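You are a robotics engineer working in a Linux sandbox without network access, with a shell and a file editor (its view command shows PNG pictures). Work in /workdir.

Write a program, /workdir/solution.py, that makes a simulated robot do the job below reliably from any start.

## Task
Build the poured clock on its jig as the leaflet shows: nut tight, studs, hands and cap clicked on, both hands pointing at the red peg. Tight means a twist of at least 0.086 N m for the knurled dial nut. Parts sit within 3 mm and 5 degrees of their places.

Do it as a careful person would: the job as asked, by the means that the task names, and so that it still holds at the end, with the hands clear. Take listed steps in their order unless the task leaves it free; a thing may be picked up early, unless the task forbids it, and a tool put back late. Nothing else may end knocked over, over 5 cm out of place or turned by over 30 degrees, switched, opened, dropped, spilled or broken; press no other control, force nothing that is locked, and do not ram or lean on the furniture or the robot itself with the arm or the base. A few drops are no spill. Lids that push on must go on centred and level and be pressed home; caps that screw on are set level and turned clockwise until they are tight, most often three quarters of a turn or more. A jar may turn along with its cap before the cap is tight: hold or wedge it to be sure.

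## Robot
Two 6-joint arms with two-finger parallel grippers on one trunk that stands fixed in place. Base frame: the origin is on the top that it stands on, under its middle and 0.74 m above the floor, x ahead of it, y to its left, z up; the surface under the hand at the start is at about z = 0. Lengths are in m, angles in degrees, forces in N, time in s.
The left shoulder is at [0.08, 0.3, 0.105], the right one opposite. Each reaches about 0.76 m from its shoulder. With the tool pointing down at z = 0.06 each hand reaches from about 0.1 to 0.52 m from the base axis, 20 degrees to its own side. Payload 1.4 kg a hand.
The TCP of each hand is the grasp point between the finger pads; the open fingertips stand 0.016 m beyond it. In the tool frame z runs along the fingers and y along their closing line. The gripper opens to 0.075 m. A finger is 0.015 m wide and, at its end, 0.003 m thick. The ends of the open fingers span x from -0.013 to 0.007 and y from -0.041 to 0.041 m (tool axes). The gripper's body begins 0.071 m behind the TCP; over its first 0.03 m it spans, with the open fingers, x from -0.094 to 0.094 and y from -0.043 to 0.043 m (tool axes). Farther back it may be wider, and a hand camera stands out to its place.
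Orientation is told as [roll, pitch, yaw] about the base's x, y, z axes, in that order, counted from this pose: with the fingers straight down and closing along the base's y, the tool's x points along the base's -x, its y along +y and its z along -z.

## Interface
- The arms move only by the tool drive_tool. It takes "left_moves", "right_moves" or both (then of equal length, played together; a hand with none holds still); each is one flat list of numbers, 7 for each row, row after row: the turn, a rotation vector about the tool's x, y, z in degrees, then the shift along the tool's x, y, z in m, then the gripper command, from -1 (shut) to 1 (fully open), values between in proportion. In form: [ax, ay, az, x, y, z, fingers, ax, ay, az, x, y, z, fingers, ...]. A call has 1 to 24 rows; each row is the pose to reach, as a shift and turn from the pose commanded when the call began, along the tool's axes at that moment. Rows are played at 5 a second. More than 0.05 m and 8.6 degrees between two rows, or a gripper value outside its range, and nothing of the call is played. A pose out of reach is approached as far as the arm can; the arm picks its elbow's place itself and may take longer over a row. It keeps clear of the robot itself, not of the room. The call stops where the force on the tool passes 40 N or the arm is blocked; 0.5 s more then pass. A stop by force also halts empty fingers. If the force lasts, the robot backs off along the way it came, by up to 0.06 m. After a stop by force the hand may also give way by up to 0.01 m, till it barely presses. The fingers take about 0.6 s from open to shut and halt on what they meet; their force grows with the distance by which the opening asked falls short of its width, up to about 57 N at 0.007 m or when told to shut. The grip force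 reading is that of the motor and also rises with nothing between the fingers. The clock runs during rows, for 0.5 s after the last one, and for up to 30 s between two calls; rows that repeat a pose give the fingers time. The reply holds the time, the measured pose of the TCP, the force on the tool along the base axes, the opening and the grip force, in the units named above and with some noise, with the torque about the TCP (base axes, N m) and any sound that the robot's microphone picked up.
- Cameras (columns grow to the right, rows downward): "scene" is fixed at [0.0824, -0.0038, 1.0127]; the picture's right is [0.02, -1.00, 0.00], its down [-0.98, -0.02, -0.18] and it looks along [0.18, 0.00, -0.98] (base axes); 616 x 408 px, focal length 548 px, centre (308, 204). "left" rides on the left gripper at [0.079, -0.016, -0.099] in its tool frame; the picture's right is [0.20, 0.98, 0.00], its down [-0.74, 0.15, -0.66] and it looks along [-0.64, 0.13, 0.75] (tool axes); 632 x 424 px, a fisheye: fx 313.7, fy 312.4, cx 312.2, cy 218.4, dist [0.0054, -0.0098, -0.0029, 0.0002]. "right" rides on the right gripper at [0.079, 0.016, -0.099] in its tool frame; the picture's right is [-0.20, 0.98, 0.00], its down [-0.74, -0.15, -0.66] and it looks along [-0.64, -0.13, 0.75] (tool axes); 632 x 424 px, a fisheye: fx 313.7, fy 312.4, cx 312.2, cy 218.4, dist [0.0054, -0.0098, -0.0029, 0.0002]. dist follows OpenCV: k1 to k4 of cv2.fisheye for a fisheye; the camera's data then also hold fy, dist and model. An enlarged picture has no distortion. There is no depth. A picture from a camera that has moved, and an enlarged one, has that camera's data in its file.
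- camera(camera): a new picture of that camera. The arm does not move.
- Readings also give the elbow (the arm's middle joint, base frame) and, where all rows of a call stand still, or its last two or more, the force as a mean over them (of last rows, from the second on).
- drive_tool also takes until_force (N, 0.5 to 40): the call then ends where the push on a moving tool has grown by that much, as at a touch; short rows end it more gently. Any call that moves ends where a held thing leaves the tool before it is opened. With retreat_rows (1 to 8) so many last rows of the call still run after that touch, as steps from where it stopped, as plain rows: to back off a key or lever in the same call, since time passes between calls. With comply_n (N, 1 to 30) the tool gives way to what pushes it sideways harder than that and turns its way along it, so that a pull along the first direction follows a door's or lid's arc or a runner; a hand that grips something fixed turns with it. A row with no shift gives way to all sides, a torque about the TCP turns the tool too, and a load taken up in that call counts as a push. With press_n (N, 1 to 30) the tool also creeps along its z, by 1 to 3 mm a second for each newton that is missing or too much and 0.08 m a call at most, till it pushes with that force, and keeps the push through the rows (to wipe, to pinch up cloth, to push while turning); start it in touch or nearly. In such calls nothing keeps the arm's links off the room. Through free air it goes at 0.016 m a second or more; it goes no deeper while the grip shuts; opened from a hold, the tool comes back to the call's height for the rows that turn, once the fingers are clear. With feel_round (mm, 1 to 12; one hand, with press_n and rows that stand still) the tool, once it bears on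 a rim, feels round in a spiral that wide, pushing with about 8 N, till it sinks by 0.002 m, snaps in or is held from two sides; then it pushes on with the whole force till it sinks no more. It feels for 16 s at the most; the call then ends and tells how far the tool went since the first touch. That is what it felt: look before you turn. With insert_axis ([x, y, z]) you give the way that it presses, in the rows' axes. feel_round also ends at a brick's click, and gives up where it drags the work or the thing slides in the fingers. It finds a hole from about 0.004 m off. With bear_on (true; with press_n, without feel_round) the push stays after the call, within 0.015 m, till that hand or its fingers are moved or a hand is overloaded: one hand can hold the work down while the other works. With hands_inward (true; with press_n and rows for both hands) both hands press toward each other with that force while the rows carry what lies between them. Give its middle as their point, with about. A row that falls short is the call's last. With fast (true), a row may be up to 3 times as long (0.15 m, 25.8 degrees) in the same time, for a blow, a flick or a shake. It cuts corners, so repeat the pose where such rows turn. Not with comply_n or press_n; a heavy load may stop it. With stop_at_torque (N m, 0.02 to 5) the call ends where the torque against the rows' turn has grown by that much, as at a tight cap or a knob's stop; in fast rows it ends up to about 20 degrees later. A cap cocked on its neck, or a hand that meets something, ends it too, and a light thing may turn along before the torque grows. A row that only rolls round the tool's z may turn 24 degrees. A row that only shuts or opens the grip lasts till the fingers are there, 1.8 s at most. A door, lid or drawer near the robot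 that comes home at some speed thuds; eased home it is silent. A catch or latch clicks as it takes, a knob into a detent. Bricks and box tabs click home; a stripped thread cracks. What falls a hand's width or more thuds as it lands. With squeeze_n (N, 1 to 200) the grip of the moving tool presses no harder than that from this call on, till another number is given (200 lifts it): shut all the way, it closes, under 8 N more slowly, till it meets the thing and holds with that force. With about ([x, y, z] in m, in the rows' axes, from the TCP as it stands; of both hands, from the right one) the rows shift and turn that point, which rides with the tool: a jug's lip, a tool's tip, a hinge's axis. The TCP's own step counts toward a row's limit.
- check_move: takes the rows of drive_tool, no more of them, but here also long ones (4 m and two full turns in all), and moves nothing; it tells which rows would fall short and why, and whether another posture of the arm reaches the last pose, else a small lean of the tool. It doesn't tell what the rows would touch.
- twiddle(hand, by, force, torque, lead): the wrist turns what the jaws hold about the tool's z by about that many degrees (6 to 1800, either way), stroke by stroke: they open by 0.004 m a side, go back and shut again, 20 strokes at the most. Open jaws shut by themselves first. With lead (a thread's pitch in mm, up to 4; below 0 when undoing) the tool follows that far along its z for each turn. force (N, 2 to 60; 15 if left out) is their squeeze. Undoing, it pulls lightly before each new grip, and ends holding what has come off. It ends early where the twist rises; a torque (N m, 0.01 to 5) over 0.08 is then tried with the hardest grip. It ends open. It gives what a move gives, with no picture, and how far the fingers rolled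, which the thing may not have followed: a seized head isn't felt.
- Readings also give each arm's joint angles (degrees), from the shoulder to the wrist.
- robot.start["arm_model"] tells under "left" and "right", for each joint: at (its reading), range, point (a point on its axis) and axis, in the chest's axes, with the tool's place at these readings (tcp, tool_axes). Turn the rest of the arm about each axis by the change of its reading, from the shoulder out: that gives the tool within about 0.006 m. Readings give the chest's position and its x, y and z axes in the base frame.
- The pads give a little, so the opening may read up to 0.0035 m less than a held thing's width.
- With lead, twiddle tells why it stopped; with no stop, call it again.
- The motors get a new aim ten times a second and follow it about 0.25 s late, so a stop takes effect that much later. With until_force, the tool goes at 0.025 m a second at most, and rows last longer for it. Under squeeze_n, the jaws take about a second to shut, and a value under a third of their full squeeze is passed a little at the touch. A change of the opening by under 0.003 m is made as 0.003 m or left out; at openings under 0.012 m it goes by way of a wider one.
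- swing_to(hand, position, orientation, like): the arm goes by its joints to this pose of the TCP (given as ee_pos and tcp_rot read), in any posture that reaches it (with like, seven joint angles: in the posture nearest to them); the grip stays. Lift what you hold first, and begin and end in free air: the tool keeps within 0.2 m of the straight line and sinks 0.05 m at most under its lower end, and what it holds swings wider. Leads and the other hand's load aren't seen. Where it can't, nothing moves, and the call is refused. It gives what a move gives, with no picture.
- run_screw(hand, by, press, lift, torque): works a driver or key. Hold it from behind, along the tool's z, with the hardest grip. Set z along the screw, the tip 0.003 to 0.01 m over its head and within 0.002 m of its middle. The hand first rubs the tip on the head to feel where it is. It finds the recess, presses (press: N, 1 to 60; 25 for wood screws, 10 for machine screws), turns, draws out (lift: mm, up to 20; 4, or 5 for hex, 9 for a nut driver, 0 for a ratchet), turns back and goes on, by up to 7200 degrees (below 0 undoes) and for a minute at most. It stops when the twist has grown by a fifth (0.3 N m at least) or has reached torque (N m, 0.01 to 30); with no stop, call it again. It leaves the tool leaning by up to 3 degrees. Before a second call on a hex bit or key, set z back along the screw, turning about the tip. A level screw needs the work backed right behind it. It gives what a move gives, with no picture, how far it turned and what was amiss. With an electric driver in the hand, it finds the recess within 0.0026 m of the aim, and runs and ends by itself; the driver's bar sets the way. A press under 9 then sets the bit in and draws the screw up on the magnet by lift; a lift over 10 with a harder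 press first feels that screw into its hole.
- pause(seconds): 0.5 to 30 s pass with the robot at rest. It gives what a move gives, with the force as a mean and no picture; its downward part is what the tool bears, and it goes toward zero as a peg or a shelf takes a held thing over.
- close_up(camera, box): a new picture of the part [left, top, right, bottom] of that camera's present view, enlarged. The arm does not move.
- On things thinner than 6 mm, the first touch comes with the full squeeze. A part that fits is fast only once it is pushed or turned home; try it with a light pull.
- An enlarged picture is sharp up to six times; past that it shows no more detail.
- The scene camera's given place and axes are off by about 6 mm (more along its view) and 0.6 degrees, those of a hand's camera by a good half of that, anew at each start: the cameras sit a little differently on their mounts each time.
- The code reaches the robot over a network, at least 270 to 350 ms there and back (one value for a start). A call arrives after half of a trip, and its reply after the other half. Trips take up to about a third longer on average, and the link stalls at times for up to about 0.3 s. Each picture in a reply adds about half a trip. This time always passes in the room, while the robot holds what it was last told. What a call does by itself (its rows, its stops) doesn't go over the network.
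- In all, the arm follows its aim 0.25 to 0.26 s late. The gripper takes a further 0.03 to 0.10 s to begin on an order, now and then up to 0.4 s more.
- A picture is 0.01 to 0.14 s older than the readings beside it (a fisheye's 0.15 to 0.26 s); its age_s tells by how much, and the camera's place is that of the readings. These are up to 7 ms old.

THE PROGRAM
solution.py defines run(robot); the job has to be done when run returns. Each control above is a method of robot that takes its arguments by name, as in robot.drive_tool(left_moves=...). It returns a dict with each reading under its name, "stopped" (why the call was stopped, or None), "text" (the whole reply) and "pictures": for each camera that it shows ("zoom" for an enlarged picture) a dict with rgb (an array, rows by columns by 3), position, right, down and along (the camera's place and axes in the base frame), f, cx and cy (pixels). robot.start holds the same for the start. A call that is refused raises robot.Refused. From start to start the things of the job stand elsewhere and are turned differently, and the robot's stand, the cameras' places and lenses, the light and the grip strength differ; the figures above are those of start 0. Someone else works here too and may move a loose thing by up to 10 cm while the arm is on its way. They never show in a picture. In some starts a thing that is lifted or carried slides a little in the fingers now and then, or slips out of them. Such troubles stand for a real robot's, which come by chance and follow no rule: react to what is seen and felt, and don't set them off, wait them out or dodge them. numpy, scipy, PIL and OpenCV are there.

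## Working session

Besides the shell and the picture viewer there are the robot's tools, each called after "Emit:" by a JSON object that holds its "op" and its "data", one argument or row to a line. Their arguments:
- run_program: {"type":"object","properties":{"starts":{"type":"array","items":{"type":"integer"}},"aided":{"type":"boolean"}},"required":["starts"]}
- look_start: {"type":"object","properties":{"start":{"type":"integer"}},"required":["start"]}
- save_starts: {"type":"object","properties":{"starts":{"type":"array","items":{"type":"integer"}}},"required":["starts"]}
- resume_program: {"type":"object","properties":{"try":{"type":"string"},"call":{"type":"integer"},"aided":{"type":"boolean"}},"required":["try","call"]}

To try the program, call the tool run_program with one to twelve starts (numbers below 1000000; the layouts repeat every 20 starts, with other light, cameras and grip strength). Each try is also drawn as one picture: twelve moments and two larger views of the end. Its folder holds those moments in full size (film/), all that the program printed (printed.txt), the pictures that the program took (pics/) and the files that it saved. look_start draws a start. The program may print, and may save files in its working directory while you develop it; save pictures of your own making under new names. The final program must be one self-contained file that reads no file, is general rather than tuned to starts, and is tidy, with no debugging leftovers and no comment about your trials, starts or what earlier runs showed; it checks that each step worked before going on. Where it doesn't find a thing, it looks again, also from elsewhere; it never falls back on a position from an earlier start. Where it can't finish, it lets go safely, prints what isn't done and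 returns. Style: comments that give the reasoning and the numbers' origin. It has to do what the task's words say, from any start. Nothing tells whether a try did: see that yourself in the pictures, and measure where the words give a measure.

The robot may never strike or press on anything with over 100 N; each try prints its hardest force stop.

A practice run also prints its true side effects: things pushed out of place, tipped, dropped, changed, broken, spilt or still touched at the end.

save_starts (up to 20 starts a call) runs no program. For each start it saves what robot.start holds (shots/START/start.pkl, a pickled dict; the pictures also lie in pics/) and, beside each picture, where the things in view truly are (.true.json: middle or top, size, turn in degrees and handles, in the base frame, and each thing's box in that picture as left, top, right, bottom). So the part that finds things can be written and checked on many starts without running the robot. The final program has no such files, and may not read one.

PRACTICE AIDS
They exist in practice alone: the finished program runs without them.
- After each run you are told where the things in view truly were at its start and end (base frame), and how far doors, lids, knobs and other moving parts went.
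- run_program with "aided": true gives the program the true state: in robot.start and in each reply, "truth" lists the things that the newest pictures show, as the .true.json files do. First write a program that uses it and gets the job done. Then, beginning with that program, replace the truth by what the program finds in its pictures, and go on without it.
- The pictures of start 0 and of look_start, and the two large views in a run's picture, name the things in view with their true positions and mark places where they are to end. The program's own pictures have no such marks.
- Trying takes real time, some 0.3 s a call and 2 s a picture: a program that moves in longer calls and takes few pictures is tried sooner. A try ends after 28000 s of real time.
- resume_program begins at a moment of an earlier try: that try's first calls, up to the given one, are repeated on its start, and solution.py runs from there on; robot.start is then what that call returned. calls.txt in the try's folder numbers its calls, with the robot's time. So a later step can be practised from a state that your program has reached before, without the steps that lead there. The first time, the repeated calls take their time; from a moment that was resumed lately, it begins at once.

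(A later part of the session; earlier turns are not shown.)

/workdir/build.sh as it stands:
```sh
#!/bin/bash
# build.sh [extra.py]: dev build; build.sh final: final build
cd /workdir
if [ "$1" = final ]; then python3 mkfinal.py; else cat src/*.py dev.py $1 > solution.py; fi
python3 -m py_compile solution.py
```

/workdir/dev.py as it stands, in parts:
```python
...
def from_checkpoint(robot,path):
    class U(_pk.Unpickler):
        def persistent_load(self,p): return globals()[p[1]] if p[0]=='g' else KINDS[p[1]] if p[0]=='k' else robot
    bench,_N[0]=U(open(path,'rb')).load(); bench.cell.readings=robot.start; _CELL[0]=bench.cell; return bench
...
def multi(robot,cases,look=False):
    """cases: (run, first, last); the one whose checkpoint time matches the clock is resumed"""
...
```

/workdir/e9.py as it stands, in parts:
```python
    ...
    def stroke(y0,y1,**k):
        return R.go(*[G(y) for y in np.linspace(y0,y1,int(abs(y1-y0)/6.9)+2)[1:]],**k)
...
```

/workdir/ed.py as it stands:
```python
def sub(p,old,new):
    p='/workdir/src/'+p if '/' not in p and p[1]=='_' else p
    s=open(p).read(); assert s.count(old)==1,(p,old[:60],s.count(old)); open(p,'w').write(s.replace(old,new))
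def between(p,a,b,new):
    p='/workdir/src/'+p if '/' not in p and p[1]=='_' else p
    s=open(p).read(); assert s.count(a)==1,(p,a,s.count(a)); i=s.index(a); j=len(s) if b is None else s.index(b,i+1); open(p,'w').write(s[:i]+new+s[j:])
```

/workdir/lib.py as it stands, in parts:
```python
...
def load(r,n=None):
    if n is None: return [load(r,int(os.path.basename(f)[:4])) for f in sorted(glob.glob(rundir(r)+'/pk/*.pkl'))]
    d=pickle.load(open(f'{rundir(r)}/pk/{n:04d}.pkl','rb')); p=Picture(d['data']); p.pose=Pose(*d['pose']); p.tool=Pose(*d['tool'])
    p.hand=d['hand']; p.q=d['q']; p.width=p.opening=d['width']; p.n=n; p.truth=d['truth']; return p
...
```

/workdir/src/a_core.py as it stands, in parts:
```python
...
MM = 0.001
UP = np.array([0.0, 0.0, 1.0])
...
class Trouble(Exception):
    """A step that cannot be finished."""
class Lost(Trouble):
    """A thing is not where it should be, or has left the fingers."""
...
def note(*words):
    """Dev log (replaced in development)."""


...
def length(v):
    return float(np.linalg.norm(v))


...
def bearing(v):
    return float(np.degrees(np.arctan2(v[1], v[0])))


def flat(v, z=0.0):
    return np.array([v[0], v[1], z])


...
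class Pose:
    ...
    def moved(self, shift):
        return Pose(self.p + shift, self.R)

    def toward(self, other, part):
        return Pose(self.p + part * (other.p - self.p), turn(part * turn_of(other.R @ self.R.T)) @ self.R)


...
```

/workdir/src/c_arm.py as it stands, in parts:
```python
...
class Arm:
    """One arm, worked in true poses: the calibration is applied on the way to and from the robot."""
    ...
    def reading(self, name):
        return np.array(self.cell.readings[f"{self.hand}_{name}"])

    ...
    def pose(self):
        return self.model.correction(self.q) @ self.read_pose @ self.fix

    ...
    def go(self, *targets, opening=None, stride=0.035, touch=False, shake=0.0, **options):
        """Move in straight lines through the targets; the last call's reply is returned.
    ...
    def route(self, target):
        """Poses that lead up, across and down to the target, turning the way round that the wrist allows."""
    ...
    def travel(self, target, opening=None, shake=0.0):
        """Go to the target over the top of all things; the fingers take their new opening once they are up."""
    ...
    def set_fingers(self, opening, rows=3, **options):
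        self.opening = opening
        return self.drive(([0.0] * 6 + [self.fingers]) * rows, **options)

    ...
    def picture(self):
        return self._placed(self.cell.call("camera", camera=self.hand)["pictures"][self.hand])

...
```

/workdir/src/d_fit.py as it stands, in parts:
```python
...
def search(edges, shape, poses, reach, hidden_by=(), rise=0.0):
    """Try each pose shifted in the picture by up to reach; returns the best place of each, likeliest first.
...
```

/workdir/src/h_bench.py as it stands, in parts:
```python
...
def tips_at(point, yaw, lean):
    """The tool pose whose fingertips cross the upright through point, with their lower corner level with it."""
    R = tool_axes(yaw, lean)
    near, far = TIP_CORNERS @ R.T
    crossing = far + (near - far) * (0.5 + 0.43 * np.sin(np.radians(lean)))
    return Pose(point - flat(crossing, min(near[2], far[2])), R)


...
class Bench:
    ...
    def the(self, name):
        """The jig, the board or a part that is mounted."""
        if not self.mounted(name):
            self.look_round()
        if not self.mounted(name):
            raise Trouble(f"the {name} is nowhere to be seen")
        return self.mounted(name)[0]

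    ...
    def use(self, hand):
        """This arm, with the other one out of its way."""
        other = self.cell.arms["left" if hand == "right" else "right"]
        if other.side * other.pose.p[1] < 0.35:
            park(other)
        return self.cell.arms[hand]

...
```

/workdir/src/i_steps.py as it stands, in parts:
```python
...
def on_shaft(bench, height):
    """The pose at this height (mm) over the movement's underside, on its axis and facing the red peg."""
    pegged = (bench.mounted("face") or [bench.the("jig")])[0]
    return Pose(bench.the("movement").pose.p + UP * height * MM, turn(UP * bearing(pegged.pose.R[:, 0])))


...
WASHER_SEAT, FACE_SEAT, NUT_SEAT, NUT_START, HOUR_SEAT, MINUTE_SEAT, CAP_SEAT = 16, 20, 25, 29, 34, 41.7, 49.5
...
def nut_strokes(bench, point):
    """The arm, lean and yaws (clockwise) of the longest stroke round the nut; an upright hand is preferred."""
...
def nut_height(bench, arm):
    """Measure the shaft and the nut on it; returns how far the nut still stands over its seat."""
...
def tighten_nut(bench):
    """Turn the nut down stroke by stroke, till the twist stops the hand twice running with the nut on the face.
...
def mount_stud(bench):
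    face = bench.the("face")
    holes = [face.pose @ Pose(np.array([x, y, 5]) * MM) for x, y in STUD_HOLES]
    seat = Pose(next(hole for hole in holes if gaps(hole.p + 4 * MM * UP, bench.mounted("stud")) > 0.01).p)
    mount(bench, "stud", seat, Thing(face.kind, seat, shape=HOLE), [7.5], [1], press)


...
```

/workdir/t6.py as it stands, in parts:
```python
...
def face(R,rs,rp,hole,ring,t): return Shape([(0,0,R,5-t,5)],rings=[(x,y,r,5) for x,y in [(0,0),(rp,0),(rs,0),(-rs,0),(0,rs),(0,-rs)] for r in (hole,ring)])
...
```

```bash
cd /workdir && cat > e1.py <<'E'
from ed import *
between('i_steps.py','def tighten_nut(bench):','def mount_stud(bench):','''def tighten_nut(bench):
    """Turn the nut down stroke by stroke, till the twist stops the hand twice running with the nut on the face.

    The stop of 0.12 N m lies over the 0.086 that count as tight, but the twist grows by only 0.007 N m a degree and
    its reading scatters by 0.02. So a last nip with the hardest grip takes it to about 0.2, which the thread bears.
    The nut takes six turns; the fingers stay level with its middle all the way.
    """
    nut = bench.the("nut")
    arm, lean, yaws = nut_strokes(bench, on_shaft(bench, NUT_SEAT + 2).p)
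    if len(yaws) < 10:
        raise Trouble("there is no room to turn the nut")
    arm, height = bench.use(arm.hand), on_shaft(bench, NUT_SEAT + 2).p[2]
    slow = np.arange(yaws[0], yaws[0] - 60, -3)
    note("strokes", arm.hand, lean, yaws[0], yaws[-1])

    def grips(yaws):
        return [tips_at(flat(nut.pose.p, height), yaw, lean) for yaw in yaws]

    def is_stopped(stroke, squeeze, twist):
        """Grip, turn through the stroke's yaws or till the twist is reached, let go and turn back."""
        arm.set_fingers(0, 7, squeeze_n=squeeze)
        if abs(arm.width - nut.kind.width) > 3 * MM:
            arm.set_fingers(0.031, 4)
            raise Lost("the fingers have missed the nut")
        first = arm.pose
        stopped = arm.go(*grips(stroke[1:]), touch=True, stop_at_torque=twist)["stopped"]
        angle = (bearing(first.R[:, 1]) - bearing(arm.pose.R[:, 1]) + 20) % 360 - 20
        note("stroke", angle, twist, bool(stopped), arm.width * 1000)
        arm.set_fingers(0.031, 4)
        arm.go(*grips([yaw for yaw in yaws[::-1] if yaw > yaws[0] - angle] or yaws[:1]), shake=0.3)
        return bool(stopped)

    arm.travel(grips(yaws)[0].moved(UP * 0.016), 0.031, shake=0.3)
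    nut_height(bench, arm)
    arm.go(grips(yaws)[0], stride=3 * MM, shake=0.3)
    for _ in range(int(10 * 360 / (yaws[0] - yaws[-1])) + 5):
        if all(is_stopped(stroke, nut.kind.squeeze, 0.12) for stroke in (yaws, slow)) and nut_height(bench, arm) < 0.8 * MM:
            is_stopped(slow[:12], 57, 0.2)
            arm.go(arm.pose.moved(UP * 0.022), stride=6 * MM)
            return
    raise Trouble("the nut does not get tight")


''')
E
python3 e1.py; cat > x.py <<'E'
def run(robot):
    name=[n for n in ('045_start53','045_start70','045_start61') if abs([float(l.split()[1]) for l in open(f'/workdir/runs/{n}/calls.txt') if l.split()[0]==_re.search(r'CHECKPOINT 4 (\d+)',open(f'/workdir/runs/{n}/dbg.txt').read())[1]][0]-robot.start['clock'])<2][0]
    b=from_checkpoint(robot,f'/workdir/runs/{name}/ck4.pkl'); tighten_nut(b); nut=b.the('nut')
    arm,lean,yaws=nut_strokes(b,on_shaft(b,NUT_SEAT+2).p); arm,h=b.use(arm.hand),on_shaft(b,NUT_SEAT+2).p[2]
    g=lambda y: tips_at(flat(nut.pose.p,h),y,lean); y=yaws[4]
    arm.travel(g(y).moved(UP*.016),0.031,shake=.3); nut_height(b,arm); arm.go(g(y),stride=3*MM,shake=.3)
    def log(t):
        T=arm.reading('ft_torque')[2]; arm.picture(); tr=[[e['yaw'] for e in b.cell.truth if n in e['name']][:1] for n in ('nut','movement','clock face','jig')]
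        note(t,f'{y:.0f} Tz {T:.2f}',*[v for x in tr for v in x])
    for k in range(3): y-=2; arm.go(g(y),touch=True); log('free')
    arm.set_fingers(0,7,squeeze_n=57)
    for k in range(9): y-=2; arm.go(g(y),touch=True); log('turn')
    arm.set_fingers(0.031,4); log('open')
E
./build.sh x.py; grep "CHECKPOINT 4" runs/045_start{53,70,61}/dbg.txt
```

```text
runs/045_start53/dbg.txt:[208] CHECKPOINT 4 208
runs/045_start70/dbg.txt:[286] CHECKPOINT 4 286
runs/045_start61/dbg.txt:[299] CHECKPOINT 4 299
```

Emit:
{"op": "resume_program", "data": {
  "try": "045_start53",
  "call": 208,
  "aided": true
}}

```text
start 53: the program ran to its end; ended at 967 s after 121 calls; force stops 0; side effects: none; picture: runs/048_start53/film.png
truly, at the start (base frame, m): clock jig middle [0.334, 0.001, 0.023], turned -96.0 degrees; clock movement middle [0.314, -0.172, 0.036], turned 166.0 degrees; rubber washer middle [0.306, -0.249, 0.018], turned -85.0 degrees; poured clock face middle [0.312, 0.281, 0.034], turned -53.0 degrees; knurled dial nut middle [0.274, -0.365, 0.013], turned -132.0 degrees; hour stud middle [0.278, -0.159, 0.016], turned 175.0 degrees; hour stud middle [0.241, -0.202, 0.02], turned -85.0 degrees; hour stud middle [0.27, -0.25, 0.016], turned 153.0 degrees; hour stud middle [0.229, -0.302, 0.016], turned -150.0 degrees; short hour hand middle [0.39, -0.242, 0.02], turned -85.0 degrees; long minute hand middle [0.381, -0.298, 0.02], turned -85.0 degrees; centre cap middle [0.331, -0.356, 0.014], turned 7.0 degrees; clock face board middle [0.312, 0.281, 0.016], turned -53.0 degrees; clock parts board middle [0.326, -0.248, 0.011], turned -85.0 degrees; purple t-shirt middle [0.568, 0.397, 0.035], its own corners (two of the hem,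 then the upper outer ends) [[0.649, 0.392, 0.002], [0.573, 0.374, 0.001], [0.552, 0.495, 0.001], [0.629, 0.324, 0.003]], the middle of its top edge [0.476, 0.45, 0.002], 17% lying open; pair of blue shorts middle [0.583, -0.434, 0.034], its own corners (two of the hem, then the upper outer ends) [[0.629, -0.444, 0.001], [0.62, -0.315, 0.001], [0.516, -0.316, 0.006], [0.49, -0.464, 0.002]], the middle of its top edge [0.563, -0.358, 0.001], 18% lying open
truly, at the end (base frame, m): clock jig middle [0.334, 0.001, 0.023], turned -96.0 degrees; clock movement middle [0.334, 0.001, 0.045], turned -98.0 degrees; poured clock face middle [0.334, 0.001, 0.04], turned -98.0 degrees; knurled dial nut middle [0.334, 0.001, 0.047], turned -124.0 degrees; hour stud middle [0.278, -0.159, 0.016], turned 175.0 degrees; hour stud middle [0.241, -0.202, 0.02], turned -85.0 degrees; hour stud middle [0.27, -0.25, 0.016], turned 153.0 degrees; hour stud middle [0.229, -0.302, 0.016], turned -150.0 degrees; short hour hand middle [0.39, -0.242, 0.02], turned -85.0 degrees; long minute hand middle [0.381, -0.298, 0.02], turned -85.0 degrees; centre cap middle [0.331, -0.356, 0.014], turned 7.0 degrees; clock parts board middle [0.326, -0.248, 0.011], turned -85.0 degrees; clock leaflet middle [0.593, 0.044, 0.133], turned -95.0 degrees; clock face board middle [0.312, 0.281, 0.016], turned -53.0 degrees; pair of blue shorts middle [0.583, -0.434, 0.034], its own corners (two of the hem, then the upper outer ends) [[0.629, -0.444, 0.001], [0.62, -0.315, 0.001], [0.516, -0.316, 0.006], [0.49, -0.464, 0.002]], the middle of its top edge [0.563, -0.358, 0.001], 18% lying open
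```

Emit:
{"op": "resume_program", "data": {
  "try": "045_start70",
  "call": 286,
  "aided": true
}}

```text
start 70: the program ran to its end; ended at 1167 s after 122 calls; force stops 0; side effects: none; picture: runs/049_start70/film.png
truly, at the start (base frame, m): clock jig middle [0.289, 0.0, 0.023], turned -171.0 degrees; clock movement middle [0.342, -0.167, 0.036], turned -76.0 degrees; rubber washer middle [0.306, -0.264, 0.018], turned -94.0 degrees; poured clock face middle [0.314, 0.256, 0.034], turned -107.0 degrees; knurled dial nut middle [0.26, -0.346, 0.013], turned -130.0 degrees; hour stud middle [0.253, -0.165, 0.02], turned -94.0 degrees; hour stud middle [0.175, -0.192, 0.007], turned 97.0 degrees; hour stud middle [0.247, -0.249, 0.02], turned -94.0 degrees; hour stud middle [0.244, -0.291, 0.02], turned -94.0 degrees; short hour hand middle [0.391, -0.27, 0.02], turned -94.0 degrees; long minute hand middle [0.373, -0.324, 0.02], turned -94.0 degrees; centre cap middle [0.333, -0.392, 0.014], turned 82.0 degrees; clock face board middle [0.314, 0.256, 0.016], turned -107.0 degrees; clock parts board middle [0.326, -0.265, 0.011], turned -94.0 degrees; purple t-shirt middle [0.568, 0.397, 0.035], its own corners (two of the hem, then the upper outer ends) [[0.649, 0.392, 0.002], [0.573, 0.374, 0.001], [0.552, 0.495, 0.001], [0.629, 0.324, 0.003]], the middle of its top edge [0.476, 0.45, 0.002], 17% lying open; pair of blue shorts middle [0.583, -0.434, 0.034], its own corners (two of the hem, then the upper outer ends) [[0.629, -0.444, 0.001], [0.62, -0.315, 0.001], [0.516, -0.316, 0.006], [0.49, -0.464, 0.002]], the middle of its top edge [0.563, -0.358, 0.001], 18% lying open
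truly, at the end (base frame, m): clock jig middle [0.289, 0.0, 0.023], turned -171.0 degrees; clock movement middle [0.289, 0.0, 0.045], turned -82.0 degrees; poured clock face middle [0.29, 0.0, 0.04], turned -172.0 degrees; knurled dial nut middle [0.289, 0.0, 0.047], turned -102.0 degrees; hour stud middle [0.253, -0.165, 0.02], turned -94.0 degrees; hour stud middle [0.175, -0.192, 0.007], turned 97.0 degrees; hour stud middle [0.247, -0.249, 0.02], turned -94.0 degrees; hour stud middle [0.244, -0.291, 0.02], turned -94.0 degrees; short hour hand middle [0.391, -0.27, 0.02], turned -94.0 degrees; long minute hand middle [0.373, -0.324, 0.02], turned -94.0 degrees; centre cap middle [0.333, -0.392, 0.014], turned 82.0 degrees; clock parts board middle [0.326, -0.265, 0.011], turned -94.0 degrees; clock face board middle [0.314, 0.256, 0.016], turned -107.0 degrees; clock leaflet middle [0.573, 0.038, 0.133], turned -88.0 degrees; pair of blue shorts middle [0.583, -0.434, 0.034], its own corners (two of the hem, then the upper outer ends) [[0.629, -0.444, 0.001], [0.62, -0.315, 0.001], [0.516, -0.316, 0.006], [0.49, -0.464, 0.002]], the middle of its top edge [0.563, -0.358, 0.001], 18% lying open
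```

```bash
cd /workdir && for d in $(ls -d runs/* | tail -2); do tail -19 $d/dbg.txt | cut -d' ' -f2- | cut -c1-60 | tr '\n' '|'; grep -o "heard: [^'\"]*" $d/calls.log; echo; done
```

```text
stroke 209.39 0.12 False 20.60|stroke 83.27 0.12 True 20.60|stroke 3.60 0.12 True 21.00|nut 0.72 0.67 [333.6  -0.1  18.8] [ 0.  0. 25.]|stroke 9.40 0.20 True 20.60|nut 0.80 0.70 [334.1   1.   18.8] [ 0. -0. 25.]|free 28 Tz 0.06 -109.00 -98.00 -97.00 -96.00|free 26 Tz 0.00 -109.00 -98.00 -97.00 -96.00|free 24 Tz 0.04 -109.00 -98.00 -97.00 -96.00|turn 22 Tz 0.26 -110.00 -98.00 -98.00 -96.00|turn 20 Tz 0.19 -111.00 -98.00 -98.00 -96.00|turn 18 Tz 0.23 -113.00 -98.00 -98.00 -96.00|turn 16 Tz 0.28 -115.00 -98.00 -98.00 -96.00|turn 14 Tz 0.28 -117.00 -98.00 -98.00 -96.00|turn 12 Tz 0.38 -119.00 -98.00 -98.00 -96.00|turn 10 Tz 0.39 -121.00 -98.00 -98.00 -96.00|turn 8 Tz 0.31 -122.00 -98.00 -98.00 -96.00|turn 6 Tz 0.34 -124.00 -98.00 -98.00 -96.00|open 6 Tz 0.04 -124.00 -98.00 -98.00 -96.00|
stroke 209.95 0.12 False 20.40|stroke 90.21 0.12 True 20.40|stroke 3.01 0.12 True 20.40|nut 0.75 0.64 [288.2  -0.6  18.6] [ 0.   0.  24.9]|stroke 7.91 0.20 True 20.40|nut 0.80 0.68 [288.6  -1.   18.2] [-0.  -0.  24.8]|free 22 Tz -0.03 -90.00 -81.00 -171.00 -171.00|free 20 Tz 0.01 -90.00 -81.00 -171.00 -171.00|free 18 Tz 0.04 -90.00 -81.00 -171.00 -171.00|turn 16 Tz 0.16 -91.00 -82.00 -172.00 -171.00|turn 14 Tz 0.21 -92.00 -82.00 -172.00 -171.00|turn 12 Tz 0.23 -92.00 -82.00 -172.00 -171.00|turn 10 Tz 0.24 -94.00 -82.00 -172.00 -171.00|turn 8 Tz 0.27 -95.00 -82.00 -172.00 -171.00|turn 6 Tz 0.27 -97.00 -82.00 -172.00 -171.00|turn 4 Tz 0.36 -99.00 -82.00 -172.00 -171.00|turn 2 Tz 0.30 -100.00 -82.00 -172.00 -171.00|turn 0 Tz 0.31 -102.00 -82.00 -172.00 -171.00|open 0 Tz 0.03 -102.00 -82.00 -172.00 -171.00|
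```

```bash
cd /workdir && for d in runs/0[2-4]*; do [ -f $d/calls.log ] && grep "held thing left" $d/calls.log | while read l; do n=$(echo "$l" | cut -d' ' -f1); echo "${d:5} call $n $(grep -m1 "^\[$n\] LOST" $d/dbg.txt | cut -d' ' -f4-5) $(echo "$l" | grep -o 'p=\[[^]]*\]' | tr -s ' ') $(echo "$l" | grep -o 'row [0-9]*') $(echo "$l" | grep -o 'heard: [a-z]*')"; done; done | grep -v "044_start42"; ls -d runs/0[3-4]* | wc -l
```

```text
029_start7 call 115 washer is p=[ 288.6 -189.7 103.7] row 8
row 8 heard: thud
029_start9 call 608 stud is p=[306.2 -58.4 110.4] row 5
row 5 
033_start4 call 388 stud is p=[ 237.3 -203.5 105.7] row 5
row 5 
033_start7 call 334 stud is p=[ 256.4 -152.2 107.8] row 6
row 6 
035_start16 call 360 stud is p=[ 236.5 -102.3 110.1] row 6
row 6 
035_start4 call 356 stud is p=[240.3 23.7 107.9] row 8
row 8 
035_start4 call 757 stud is p=[ 197.8 -177.1 43.8] row 22
row 22 
039_start33 call 388 stud is p=[264.8 -50.4 110.9] row 9
row 9 
row 5 
row 5 
row 4 
row 5 
row 6 
045_start61 call 96 movement is p=[311.6 -55.2 52.1] row 6
row 6 
55
```

```bash
cd /workdir && cat >> dev.py <<'E'
DROP={}; _tr0=Arm.travel
def _tr(self,target,opening=None,shake=0.0):
    name=self.load and self.load.kind.name
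    if DROP.get(name):
        part=DROP[name].pop(0); r=self.route(target); mid=r[2].toward(r[-4],part)
        self.go(*r[:3],mid.toward(r[2],0.02/max(length(mid.p-r[2].p),0.02))); self.load=None
        self.go(mid.toward(r[-4],0.3),opening=self.width+0.006); note('DROPPED',name,mid.p*1000); raise Lost('dropped')
    return _tr0(self,target,opening,shake)
Arm.travel=_tr
E
cat > x.py <<'E'
def run(robot):
    DROP.update({'hour hand':[0.3,0.7],'minute hand':[0.6,0.25],'cap':[0.5]})
    multi(robot,[('045_start53',14,99),('045_start70',14,99)])
E
./build.sh x.py; grep "CHECKPOINT \(14\|2\) " runs/045_start{53,70,69}/dbg.txt
```

```text
runs/045_start53/dbg.txt:[138] CHECKPOINT 2 138
runs/045_start53/dbg.txt:[534] CHECKPOINT 14 534
runs/045_start70/dbg.txt:[218] CHECKPOINT 2 218
runs/045_start70/dbg.txt:[587] CHECKPOINT 14 587
runs/045_start69/dbg.txt:[133] CHECKPOINT 2 133
runs/045_start69/dbg.txt:[610] CHECKPOINT 14 610
```

Emit:
{"op": "resume_program", "data": {
  "try": "045_start53",
  "call": 534
}}

```text
start 53: the program ran to its end; ended at 3081 s after 606 calls; force stops 0; side effects: none; picture: runs/050_start53/film.png
truly, at the start (base frame, m): clock jig middle [0.334, 0.001, 0.023], turned -96.0 degrees; clock movement middle [0.314, -0.172, 0.036], turned 166.0 degrees; rubber washer middle [0.306, -0.249, 0.018], turned -85.0 degrees; poured clock face middle [0.312, 0.281, 0.034], turned -53.0 degrees; knurled dial nut middle [0.274, -0.365, 0.013], turned -132.0 degrees; hour stud middle [0.278, -0.159, 0.016], turned 175.0 degrees; hour stud middle [0.241, -0.202, 0.02], turned -85.0 degrees; hour stud middle [0.27, -0.25, 0.016], turned 153.0 degrees; hour stud middle [0.229, -0.302, 0.016], turned -150.0 degrees; short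 hour hand middle [0.39, -0.242, 0.02], turned -85.0 degrees; long minute hand middle [0.381, -0.298, 0.02], turned -85.0 degrees; centre cap middle [0.331, -0.356, 0.014], turned 7.0 degrees; clock face board middle [0.312, 0.281, 0.016], turned -53.0 degrees; clock parts board middle [0.326, -0.248, 0.011], turned -85.0 degrees; purple t-shirt middle [0.568, 0.397, 0.035], its own corners (two of the hem, then the upper outer ends) [[0.649, 0.392, 0.002], [0.573, 0.374, 0.001], [0.552, 0.495, 0.001], [0.629, 0.324, 0.003]], the middle of its top edge [0.476, 0.45, 0.002], 17% lying open; pair of blue shorts middle [0.583, -0.434, 0.034], its own corners (two of the hem, then the upper outer ends) [[0.629, -0.444, 0.001], [0.62, -0.315, 0.001], [0.516, -0.316, 0.006], [0.49, -0.464, 0.002]], the middle of its top edge [0.563, -0.358, 0.001], 18% lying open
truly, at the end (base frame, m): clock jig middle [0.334, 0.001, 0.023], turned -96.0 degrees; poured clock face middle [0.335, 0.002, 0.04], turned -96.0 degrees; knurled dial nut middle [0.334, 0.002, 0.047], turned -99.0 degrees; hour stud middle [0.329, -0.058, 0.046], turned 49.0 degrees; hour stud middle [0.342, 0.062, 0.046], turned -70.0 degrees; hour stud middle [0.395, -0.004, 0.046], turned -180.0 degrees; hour stud middle [0.275, 0.009, 0.046], turned -151.0 degrees; short hour hand middle [0.354, -0.001, 0.056], turned -97.0 degrees; long minute hand middle [0.364, -0.002, 0.064], turned -96.0 degrees; centre cap middle [0.334, 0.002, 0.073], turned 56.0 degrees; clock face board middle [0.312, 0.281, 0.016], turned -53.0 degrees; clock parts board middle [0.326, -0.248, 0.011], turned -85.0 degrees; purple t-shirt middle [0.568, 0.397, 0.035], its own corners (two of the hem, then the upper outer ends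) [[0.649, 0.392, 0.002], [0.573, 0.374, 0.001], [0.552, 0.495, 0.001], [0.629, 0.324, 0.003]], the middle of its top edge [0.476, 0.45, 0.002], 17% lying open; pair of blue shorts middle [0.583, -0.434, 0.034], its own corners (two of the hem, then the upper outer ends) [[0.629, -0.444, 0.001], [0.62, -0.315, 0.001], [0.516, -0.316, 0.006], [0.49, -0.464, 0.002]], the middle of its top edge [0.563, -0.358, 0.001], 18% lying open
```

Emit:
{"op": "resume_program", "data": {
  "try": "045_start70",
  "call": 587
}}

```text
start 70: the program crashed; ended at 4019 s after 1009 calls; force stops 0; side effects: none; picture: runs/051_start70/film.png
truly, at the start (base frame, m): clock jig middle [0.289, 0.0, 0.023], turned -171.0 degrees; clock movement middle [0.342, -0.167, 0.036], turned -76.0 degrees; rubber washer middle [0.306, -0.264, 0.018], turned -94.0 degrees; poured clock face middle [0.314, 0.256, 0.034], turned -107.0 degrees; knurled dial nut middle [0.26, -0.346, 0.013], turned -130.0 degrees; hour stud middle [0.253, -0.165, 0.02], turned -94.0 degrees; hour stud middle [0.175, -0.192, 0.007], turned 97.0 degrees; hour stud middle [0.247, -0.249, 0.02], turned -94.0 degrees; hour stud middle [0.244, -0.291, 0.02], turned -94.0 degrees; short hour hand middle [0.391, -0.27, 0.02], turned -94.0 degrees; long minute hand middle [0.373, -0.324, 0.02], turned -94.0 degrees; centre cap middle [0.333, -0.392, 0.014], turned 82.0 degrees; clock face board middle [0.314, 0.256, 0.016], turned -107.0 degrees; clock parts board middle [0.326, -0.265, 0.011], turned -94.0 degrees; purple t-shirt middle [0.568, 0.397, 0.035], its own corners (two of the hem, then the upper outer ends) [[0.649, 0.392, 0.002], [0.573, 0.374, 0.001], [0.552, 0.495, 0.001],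 [0.629, 0.324, 0.003]], the middle of its top edge [0.476, 0.45, 0.002], 17% lying open; pair of blue shorts middle [0.583, -0.434, 0.034], its own corners (two of the hem, then the upper outer ends) [[0.629, -0.444, 0.001], [0.62, -0.315, 0.001], [0.516, -0.316, 0.006], [0.49, -0.464, 0.002]], the middle of its top edge [0.563, -0.358, 0.001], 18% lying open
truly, at the end (base frame, m): clock jig middle [0.289, 0.0, 0.023], turned -171.0 degrees; clock movement middle [0.289, 0.001, 0.045], turned -81.0 degrees; poured clock face middle [0.29, 0.001, 0.04], turned -170.0 degrees; knurled dial nut middle [0.289, 0.001, 0.047], turned -81.0 degrees; hour stud middle [0.28, 0.06, 0.046], turned -63.0 degrees; hour stud middle [0.231, -0.009, 0.046], turned 155.0 degrees; hour stud middle [0.349, 0.011, 0.046], turned -95.0 degrees; hour stud middle [0.3, -0.058, 0.046], turned -94.0 degrees; short hour hand middle [0.314, -0.105, 0.002], turned 105.0 degrees; long minute hand middle [0.373, -0.324, 0.02], turned -94.0 degrees; centre cap middle [0.333, -0.392, 0.014], turned 82.0 degrees; clock parts board middle [0.326, -0.265, 0.011], turned -94.0 degrees; clock face board middle [0.314, 0.256, 0.016], turned -107.0 degrees; clock leaflet middle [0.573, 0.038, 0.133], turned -88.0 degrees; purple t-shirt middle [0.568, 0.397, 0.035], its own corners (two of the hem, then the upper outer ends) [[0.649, 0.392, 0.002], [0.573, 0.374, 0.001], [0.552, 0.495, 0.001], [0.629, 0.324, 0.003]], the middle of its top edge [0.476, 0.45, 0.002], 17% lying open; pair of blue shorts middle [0.583, -0.434, 0.034], its own corners (two of the hem, then the upper outer ends) [[0.629, -0.444, 0.001], [0.62, -0.315, 0.001], [0.516, -0.316, 0.006], [0.49, -0.464, 0.002]], the middle of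 its top edge [0.563, -0.358, 0.001], 18% lying open
Traceback (most recent call last):
  File "solution.py", line 2297, in run
    multi(robot,[('045_start53',14,99),('045_start70',14,99)])
    ~~~~~^^^^^^^^^^^^^^^^^^^^^^^^^^^^^^^^^^^^^^^^^^^^^^^^^^^^^
  File "solution.py", line 2284, in multi
    for s in STAGES[first:last]: attempt(b,s)
                                 ~~~~~~~^^^^^
  File "solution.py", line 2262, in attempt
    try: _att0(bench,stage)
         ~~~~~^^^^^^^^^^^^^
  File "solution.py", line 2172, in attempt
    raise trouble
  File "solution.py", line 2168, in attempt
    return stage(bench)
  File "solution.py", line 2085, in mount_hour_hand
    mount(bench, "hour hand", on_shaft(bench, HOUR_SEAT), shaft_mark(bench), [23.5, 10.5], [1], point_and_press)
    ~~~~~^^^^^^^^^^^^^^^^^^^^^^^^^^^^^^^^^^^^^^^^^^^^^^^^^^^^^^^^^^^^^^^^^^^^^^^^^^^^^^^^^^^^^^^^^^^^^^^^^^^^^^^
  File "solution.py", line 1943, in mount
    arm, seat = bench.fetch(name, [seat @ Pose(R=turn(UP * yaw)) for yaw in range(0, 360, KINDS[name].period or 15)])
                ~~~~~~~~~~~^^^^^^^^^^^^^^^^^^^^^^^^^^^^^^^^^^^^^^^^^^^^^^^^^^^^^^^^^^^^^^^^^^^^^^^^^^^^^^^^^^^^^^^^^^
  File "solution.py", line 1822, in fetch
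    self.take(arm, thing, *plan[:2], square)
    ~~~~~~~~~^^^^^^^^^^^^^^^^^^^^^^^^^^^^^^^
  File "solution.py", line 1704, in take
    self.grip(arm, thing, grip, opening, square)
    ~~~~~~~~~^^^^^^^^^^^^^^^^^^^^^^^^^^^^^^^^^^^
  File "solution.py", line 1679, in grip
    self.spot(arm, thing, 5 * MM, sure=aside.any())  # the face's rim may hide it from here
    ~~~~~~~~~^^^^^^^^^^^^^^^^^^^^^^^^^^^^^^^^^^^^^^
  File "solution.py", line 1572, in spot
    raise Lost(f"the {thing.kind.name} is not where it was seen")
<run_path>.Lost: the hour hand is not where it was seen
```

```bash
cd /workdir && for d in $(ls -d runs/* | tail -2); do echo $d; grep "DROPPED\|LOST\|=====\|spot \(hour\|min\)\|FAILED\|Trouble\|DONE" $d/dbg.txt | cut -c1-90 | head -32; done
```

```text
runs/050_start53
[534] ===== hour_hand 14
[538] spot hour hand 0.93 [ 370.3 -243.7   16. ] 0.00 [ 0.3  0.  -0. ]
[543] spot hour hand 0.89 [ 370.  -243.1   16. ] 0.00 [-0.2  0.6 -0. ]
[547] spot hour hand 0.86 [ 372.  -243.8   16. ] 0.00 [1.9 0.  0. ]
[551] DROPPED hour hand [ 358.1 -170.6  105.6]
[551] LOST dropped
[631] spot hour hand 0.94 [ 362.  -191.3    9. ] 0.00 [ 0.8 -0.2  0. ]
[636] spot hour hand 0.89 [ 361.8 -191.5    9. ] 0.00 [-0.2 -0.2 -0. ]
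[641] spot hour hand 0.66 [ 364.3 -192.     9. ] 0.00 [ 2.6 -0.8  0. ]
[645] DROPPED hour hand [339.  -55.8 105.6]
[645] LOST dropped
[726] spot hour hand 0.92 [345.2 -73.5  43. ] 0.00 [0.6 0.2 0. ]
[732] spot hour hand 0.91 [345.4 -73.1  43. ] 0.00 [0.2 0.4 0. ]
[736] spot hour hand 0.80 [346.3 -73.3  43. ] 0.00 [ 0.9 -0.5  0. ]
[764] spot hour hand 0.80 [336.5   0.1  52. ] 0.00 [ 1.6 -0.1  0. ]
[768] ===== minute_hand 16
[771] spot minute hand 0.91 [ 350.4 -300.2   16. ] 0.00 [0.5 0.2 0. ]
[776] spot minute hand 0.92 [ 350.3 -300.1   16. ] 0.00 [-0.1  0.1 -0. ]
[780] spot minute hand 0.90 [ 351.  -299.3   16. ] 0.00 [ 0.7 -0.2  0. ]
[784] DROPPED minute hand [ 339.4 -119.3  105.6]
[784] LOST dropped
[865] spot minute hand 0.93 [ 344.5 -137.     9. ] 0.00 [-0.4  1.6  0. ]
[872] spot minute hand 0.90 [ 345.2 -138.4    9. ] 0.00 [ 0.8 -1.4 -0. ]
[876] spot minute hand 0.68 [ 346.1 -137.1    9. ] 0.00 [1.4 0.7 0. ]
[880] DROPPED minute hand [ 340.6 -105.4  105.9]
[880] LOST dropped
[962] spot minute hand 0.92 [ 342.6 -121.6    9. ] 0.00 [-0.8  2.2  0. ]
[969] spot minute hand 0.89 [ 342.7 -122.6    9. ] 0.00 [ 0. -1. -0.]
[973] spot minute hand 0.81 [ 344.1 -121.5    9. ] 0.00 [1.3 1.2 0. ]
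[997] spot minute hand 0.74 [337.2   2.2  59.7] 0.00 [2.7 1.3 0. ]
[1001] ===== cap 18
[1025] DROPPED cap [ 330.5 -177.9  104.4]
runs/051_start70
[587] ===== hour_hand 14
[591] spot hour hand 0.93 [ 371.7 -267.7   16. ] 0.00 [1. 1. 0.]
[596] spot hour hand 0.91 [ 371.2 -267.2   16. ] 0.00 [-0.5  0.5 -0. ]
[600] spot hour hand 0.90 [ 372.3 -267.8   16. ] 0.00 [0.4 0.1 0. ]
[604] DROPPED hour hand [ 345.4 -188.4  106.1]
[604] LOST dropped
[684] spot hour hand 0.95 [ 351.2 -205.     9. ] 0.00 [0.8 0.5 0. ]
[689] spot hour hand 0.92 [ 351.5 -205.3    9. ] 0.00 [ 0.2 -0.4 -0. ]
[693] spot hour hand 0.59 [ 353.7 -206.2    9. ] 0.00 [ 2.1 -0.4  0. ]
[697] DROPPED hour hand [305.6 -60.  105.2]
[697] LOST dropped
[779] spot hour hand 0.52 [ 293.7 -108.1    0. ] 0.00 [-1.6  0.8  0. ]
[784] spot hour hand 0.50 [ 293.9 -107.9   -0. ] 0.00 [ 0.2  0.2 -0. ]
[786] LOST the fingers do not get down to the hour hand
[869] spot hour hand 0.54 [ 294.1 -108.     0. ] 0.00 [-1.4  1.4  0. ]
[900] spot hour hand 0.00 [ 294.1 -108.     0. ] 0.00 [0. 0. 0.]
[900] LOST the hour hand is not where it was seen
[983] spot hour hand 0.53 [ 294.2 -108.3    0. ] 0.00 [-1.5  1.   0. ]
[1017] spot hour hand 0.00 [ 294.2 -108.3    0. ] 0.00 [0. 0. 0.]
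[1017] LOST the hour hand is not where it was seen
[1100] spot hour hand 0.53 [ 294.5 -108.4    0. ] 0.00 [-1.1  1.4  0. ]
[1134] spot hour hand 0.00 [ 294.5 -108.4    0. ] 0.00 [0. 0. 0.]
[1134] LOST the hour hand is not where it was seen
[1217] spot hour hand 0.48 [ 295.3 -109.4    0. ] 0.00 [-0.7  0.1  0. ]
[1251] spot hour hand 0.00 [ 295.3 -109.4    0. ] 0.00 [0. 0. 0.]
[1251] LOST the hour hand is not where it was seen
[1334] spot hour hand 0.52 [ 294.  -107.7    0. ] 0.00 [-2.   2.4  0. ]
[1365] spot hour hand 0.00 [ 294.  -107.7    0. ] 0.00 [0. 0. 0.]
[1365] LOST the hour hand is not where it was seen
[1448] spot hour hand 0.52 [ 294.  -107.9    0. ] 0.00 [-2.   1.8  0. ]
[1479] spot hour hand 0.00 [ 294.  -107.9    0. ] 0.00 [0. 0. 0.]
[1479] LOST the hour hand is not where it was seen
```

```bash
cd /workdir && cat > x.py <<'E'
def run(robot):
    DROP.update({'face':[0.25 if robot.start['clock']<500 else 0.6]})
    try: multi(robot,[('045_start53',2,3),('045_start70',2,3),('045_start69',2,3)])
    except Trouble as t: note('TROUBLE',t)
E
./build.sh x.py; grep "^138 \|^218 " runs/045_start{53,70}/calls.txt | cut -c1-60
```

```text
runs/045_start53/calls.txt:138 394.1 s close_up
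runs/045_start53/calls.txt:218 599.1 s drive_tool
runs/045_start70/calls.txt:138 422.0 s drive_tool
runs/045_start70/calls.txt:218 622.5 s close_up
```

Emit:
{"op": "resume_program", "data": {
  "try": "045_start53",
  "call": 138
}}

```text
start 53: the program ran to its end; ended at 1387 s after 339 calls; force stops 0; side effects: none; picture: runs/052_start53/film.png
truly, at the start (base frame, m): clock jig middle [0.334, 0.001, 0.023], turned -96.0 degrees; clock movement middle [0.314, -0.172, 0.036], turned 166.0 degrees; rubber washer middle [0.306, -0.249, 0.018], turned -85.0 degrees; poured clock face middle [0.312, 0.281, 0.034], turned -53.0 degrees; knurled dial nut middle [0.274, -0.365, 0.013], turned -132.0 degrees; hour stud middle [0.278, -0.159, 0.016], turned 175.0 degrees; hour stud middle [0.241, -0.202, 0.02], turned -85.0 degrees; hour stud middle [0.27, -0.25, 0.016], turned 153.0 degrees; hour stud middle [0.229, -0.302, 0.016], turned -150.0 degrees; short hour hand middle [0.39, -0.242, 0.02], turned -85.0 degrees; long minute hand middle [0.381, -0.298, 0.02], turned -85.0 degrees; centre cap middle [0.331, -0.356, 0.014], turned 7.0 degrees; clock face board middle [0.312, 0.281, 0.016], turned -53.0 degrees; clock parts board middle [0.326, -0.248, 0.011], turned -85.0 degrees; purple t-shirt middle [0.568, 0.397, 0.035], its own corners (two of the hem, then the upper outer ends) [[0.649, 0.392, 0.002], [0.573, 0.374, 0.001], [0.552, 0.495, 0.001], [0.629, 0.324, 0.003]], the middle of its top edge [0.476, 0.45, 0.002], 17% lying open; pair of blue shorts middle [0.583, -0.434, 0.034], its own corners (two of the hem, then the upper outer ends) [[0.629, -0.444, 0.001], [0.62, -0.315, 0.001], [0.516, -0.316, 0.006], [0.49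, -0.464, 0.002]], the middle of its top edge [0.563, -0.358, 0.001], 18% lying open
truly, at the end (base frame, m): clock jig middle [0.334, 0.001, 0.023], turned -96.0 degrees; clock movement middle [0.333, 0.002, 0.045], turned -96.0 degrees; rubber washer middle [0.334, 0.002, 0.036], turned -59.0 degrees; poured clock face middle [0.282, 0.213, 0.027], turned -75.0 degrees; knurled dial nut middle [0.274, -0.365, 0.013], turned -132.0 degrees; hour stud middle [0.278, -0.159, 0.016], turned 175.0 degrees; hour stud middle [0.241, -0.202, 0.02], turned -85.0 degrees; hour stud middle [0.27, -0.25, 0.016], turned 153.0 degrees; hour stud middle [0.229, -0.302, 0.016], turned -150.0 degrees; short hour hand middle [0.39, -0.242, 0.02], turned -85.0 degrees; long minute hand middle [0.381, -0.298, 0.02], turned -85.0 degrees; centre cap middle [0.331, -0.356, 0.014], turned 7.0 degrees; clock face board middle [0.312, 0.281, 0.016], turned -53.0 degrees; clock parts board middle [0.326, -0.248, 0.011], turned -85.0 degrees; purple t-shirt middle [0.568, 0.397, 0.035], its own corners (two of the hem, then the upper outer ends) [[0.649, 0.392, 0.002], [0.573, 0.374, 0.001], [0.552, 0.495, 0.001], [0.629, 0.324, 0.003]], the middle of its top edge [0.476, 0.45, 0.002], 17% lying open; pair of blue shorts middle [0.583, -0.434, 0.034], its own corners (two of the hem, then the upper outer ends) [[0.629, -0.444, 0.001], [0.62, -0.315, 0.001], [0.516, -0.316, 0.006], [0.49, -0.464, 0.002]], the middle of its top edge [0.563, -0.358, 0.001], 18% lying open
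```

Emit:
{"op": "resume_program", "data": {
  "try": "045_start70",
  "call": 218
}}

```text
start 70: the program ran to its end; ended at 1607 s after 339 calls; force stops 0; side effects: none; picture: runs/053_start70/film.png
truly, at the start (base frame, m): clock jig middle [0.289, 0.0, 0.023], turned -171.0 degrees; clock movement middle [0.342, -0.167, 0.036], turned -76.0 degrees; rubber washer middle [0.306, -0.264, 0.018], turned -94.0 degrees; poured clock face middle [0.314, 0.256, 0.034], turned -107.0 degrees; knurled dial nut middle [0.26, -0.346, 0.013], turned -130.0 degrees; hour stud middle [0.253, -0.165, 0.02], turned -94.0 degrees; hour stud middle [0.175, -0.192, 0.007], turned 97.0 degrees; hour stud middle [0.247, -0.249, 0.02], turned -94.0 degrees; hour stud middle [0.244, -0.291, 0.02], turned -94.0 degrees; short hour hand middle [0.391, -0.27, 0.02], turned -94.0 degrees; long minute hand middle [0.373, -0.324, 0.02], turned -94.0 degrees; centre cap middle [0.333, -0.392, 0.014], turned 82.0 degrees; clock face board middle [0.314, 0.256, 0.016], turned -107.0 degrees; clock parts board middle [0.326, -0.265, 0.011], turned -94.0 degrees; purple t-shirt middle [0.568, 0.397, 0.035], its own corners (two of the hem, then the upper outer ends) [[0.649, 0.392, 0.002], [0.573, 0.374, 0.001], [0.552, 0.495, 0.001], [0.629, 0.324, 0.003]], the middle of its top edge [0.476, 0.45, 0.002], 17% lying open; pair of blue shorts middle [0.583, -0.434, 0.034], its own corners (two of the hem, then the upper outer ends) [[0.629, -0.444, 0.001], [0.62, -0.315, 0.001], [0.516, -0.316, 0.006], [0.49, -0.464, 0.002]], the middle of its top edge [0.563, -0.358, 0.001], 18% lying open
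truly, at the end (base frame, m): clock jig middle [0.289, 0.0, 0.023], turned -171.0 degrees; clock movement middle [0.288, 0.001, 0.045], turned -81.0 degrees; rubber washer middle [0.288, 0.0, 0.036], turned -58.0 degrees; poured clock face middle [0.307, 0.138, 0.037], turned -138.0 degrees; knurled dial nut middle [0.26, -0.346, 0.013], turned -130.0 degrees; hour stud middle [0.253, -0.165, 0.02], turned -94.0 degrees; hour stud middle [0.175, -0.192, 0.007], turned 97.0 degrees; hour stud middle [0.247, -0.249, 0.02], turned -94.0 degrees; hour stud middle [0.244, -0.291, 0.02], turned -94.0 degrees; short hour hand middle [0.391, -0.27, 0.02], turned -94.0 degrees; long minute hand middle [0.373, -0.324, 0.02], turned -94.0 degrees; centre cap middle [0.333, -0.392, 0.014], turned 82.0 degrees; clock parts board middle [0.326, -0.265, 0.011], turned -94.0 degrees; clock face board middle [0.314, 0.256, 0.016], turned -107.0 degrees; purple t-shirt middle [0.568, 0.397, 0.035], its own corners (two of the hem, then the upper outer ends) [[0.649, 0.392, 0.002], [0.573, 0.374, 0.001], [0.552, 0.495, 0.001], [0.629, 0.324, 0.003]], the middle of its top edge [0.476, 0.45, 0.002], 17% lying open; pair of blue shorts middle [0.583, -0.434, 0.034], its own corners (two of the hem, then the upper outer ends) [[0.629, -0.444, 0.001], [0.62, -0.315, 0.001], [0.516, -0.316, 0.006], [0.49, -0.464, 0.002]], the middle of its top edge [0.563, -0.358, 0.001], 18% lying open
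```

```bash
cd /workdir && for d in $(ls -d runs/* | tail -2); do echo $d; grep "DROPPED\|LOST\|=====\|spot face\|seen face\|follow jig\|TROUBLE\|DONE" $d/dbg.txt | cut -c1-90 | head -14; done; python3 - <<'E'
import glob,cv2,numpy as np
ds=sorted(glob.glob('/workdir/runs/*'))[-2:]
cv2.imwrite('/workdir/v/a.png',np.hstack([cv2.imread(d+'/film.png')[600:1000,20:620] for d in ds]))
E
```

```text
runs/052_start53
[138] ===== face 2
[143] spot face 0.92 [313.5 281.7  31. ] 0.00 [0.9 0.2 0. ]
[149] spot face 0.80 [313.7 282.2  31. ] 0.00 [0.1 0.5 0. ]
[153] spot face 0.65 [314.2 282.   31. ] 0.00 [ 0.5 -0.2  0. ]
[157] DROPPED face [252.  182.9 105.4]
[157] LOST dropped
[235] follow jig 0.49 0.49 [ 0.9 -0.1  0. ]
[235]   seen face 0.61 [292.3 221.7  31. ] 5.90 0.00
[238] spot face 0.16 [293.8 216.1  31. ] 0.00 [ 1.5 -5.6  0. ]
[315] follow jig 0.52 0.52 [-0.1  0.6  0. ]
[315]   seen face 0.62 [292.  221.7  31. ] 5.67 0.00
[318] spot face 0.16 [292.7 216.2  31. ] 0.00 [ 0.7 -5.5  0. ]
[396] follow jig 0.52 0.52 [0.3 0.1 0. ]
[396]   seen face 0.63 [292.4 223.5  31. ] 4.39 0.00
runs/053_start70
[218] ===== face 2
[223] spot face 0.93 [314.8 256.   31. ] 0.00 [ 0.5  0.5 -0. ]
[228] spot face 0.84 [314.3 255.6  31. ] 0.00 [-0.5 -0.4 -0. ]
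[232] spot face 0.80 [314.4 255.9  31. ] 0.00 [0.1 0.3 0. ]
[236] DROPPED face [240.4  70.6 104.5]
[236] LOST dropped
[314] follow jig 0.51 0.51 [ 0.1 -0.2  0. ]
[314]   seen face 1.07 [307.4 137.   31. ] -48.61 0.00
[317] spot face 0.26 [310.1 131.9  31. ] 0.00 [ 2.7 -5.1  0. ]
[395] follow jig 0.49 0.49 [0.4 0.  0. ]
[395]   seen face 1.00 [307.3 136.8  31. ] -45.15 0.00
[398] spot face 0.21 [308.8 131.2  31. ] 0.00 [ 1.5 -5.6  0. ]
[476] follow jig 0.47 0.47 [-0.1  0.   0. ]
[476]   seen face 1.06 [307.5 137.2  31. ] -48.66 0.00
```

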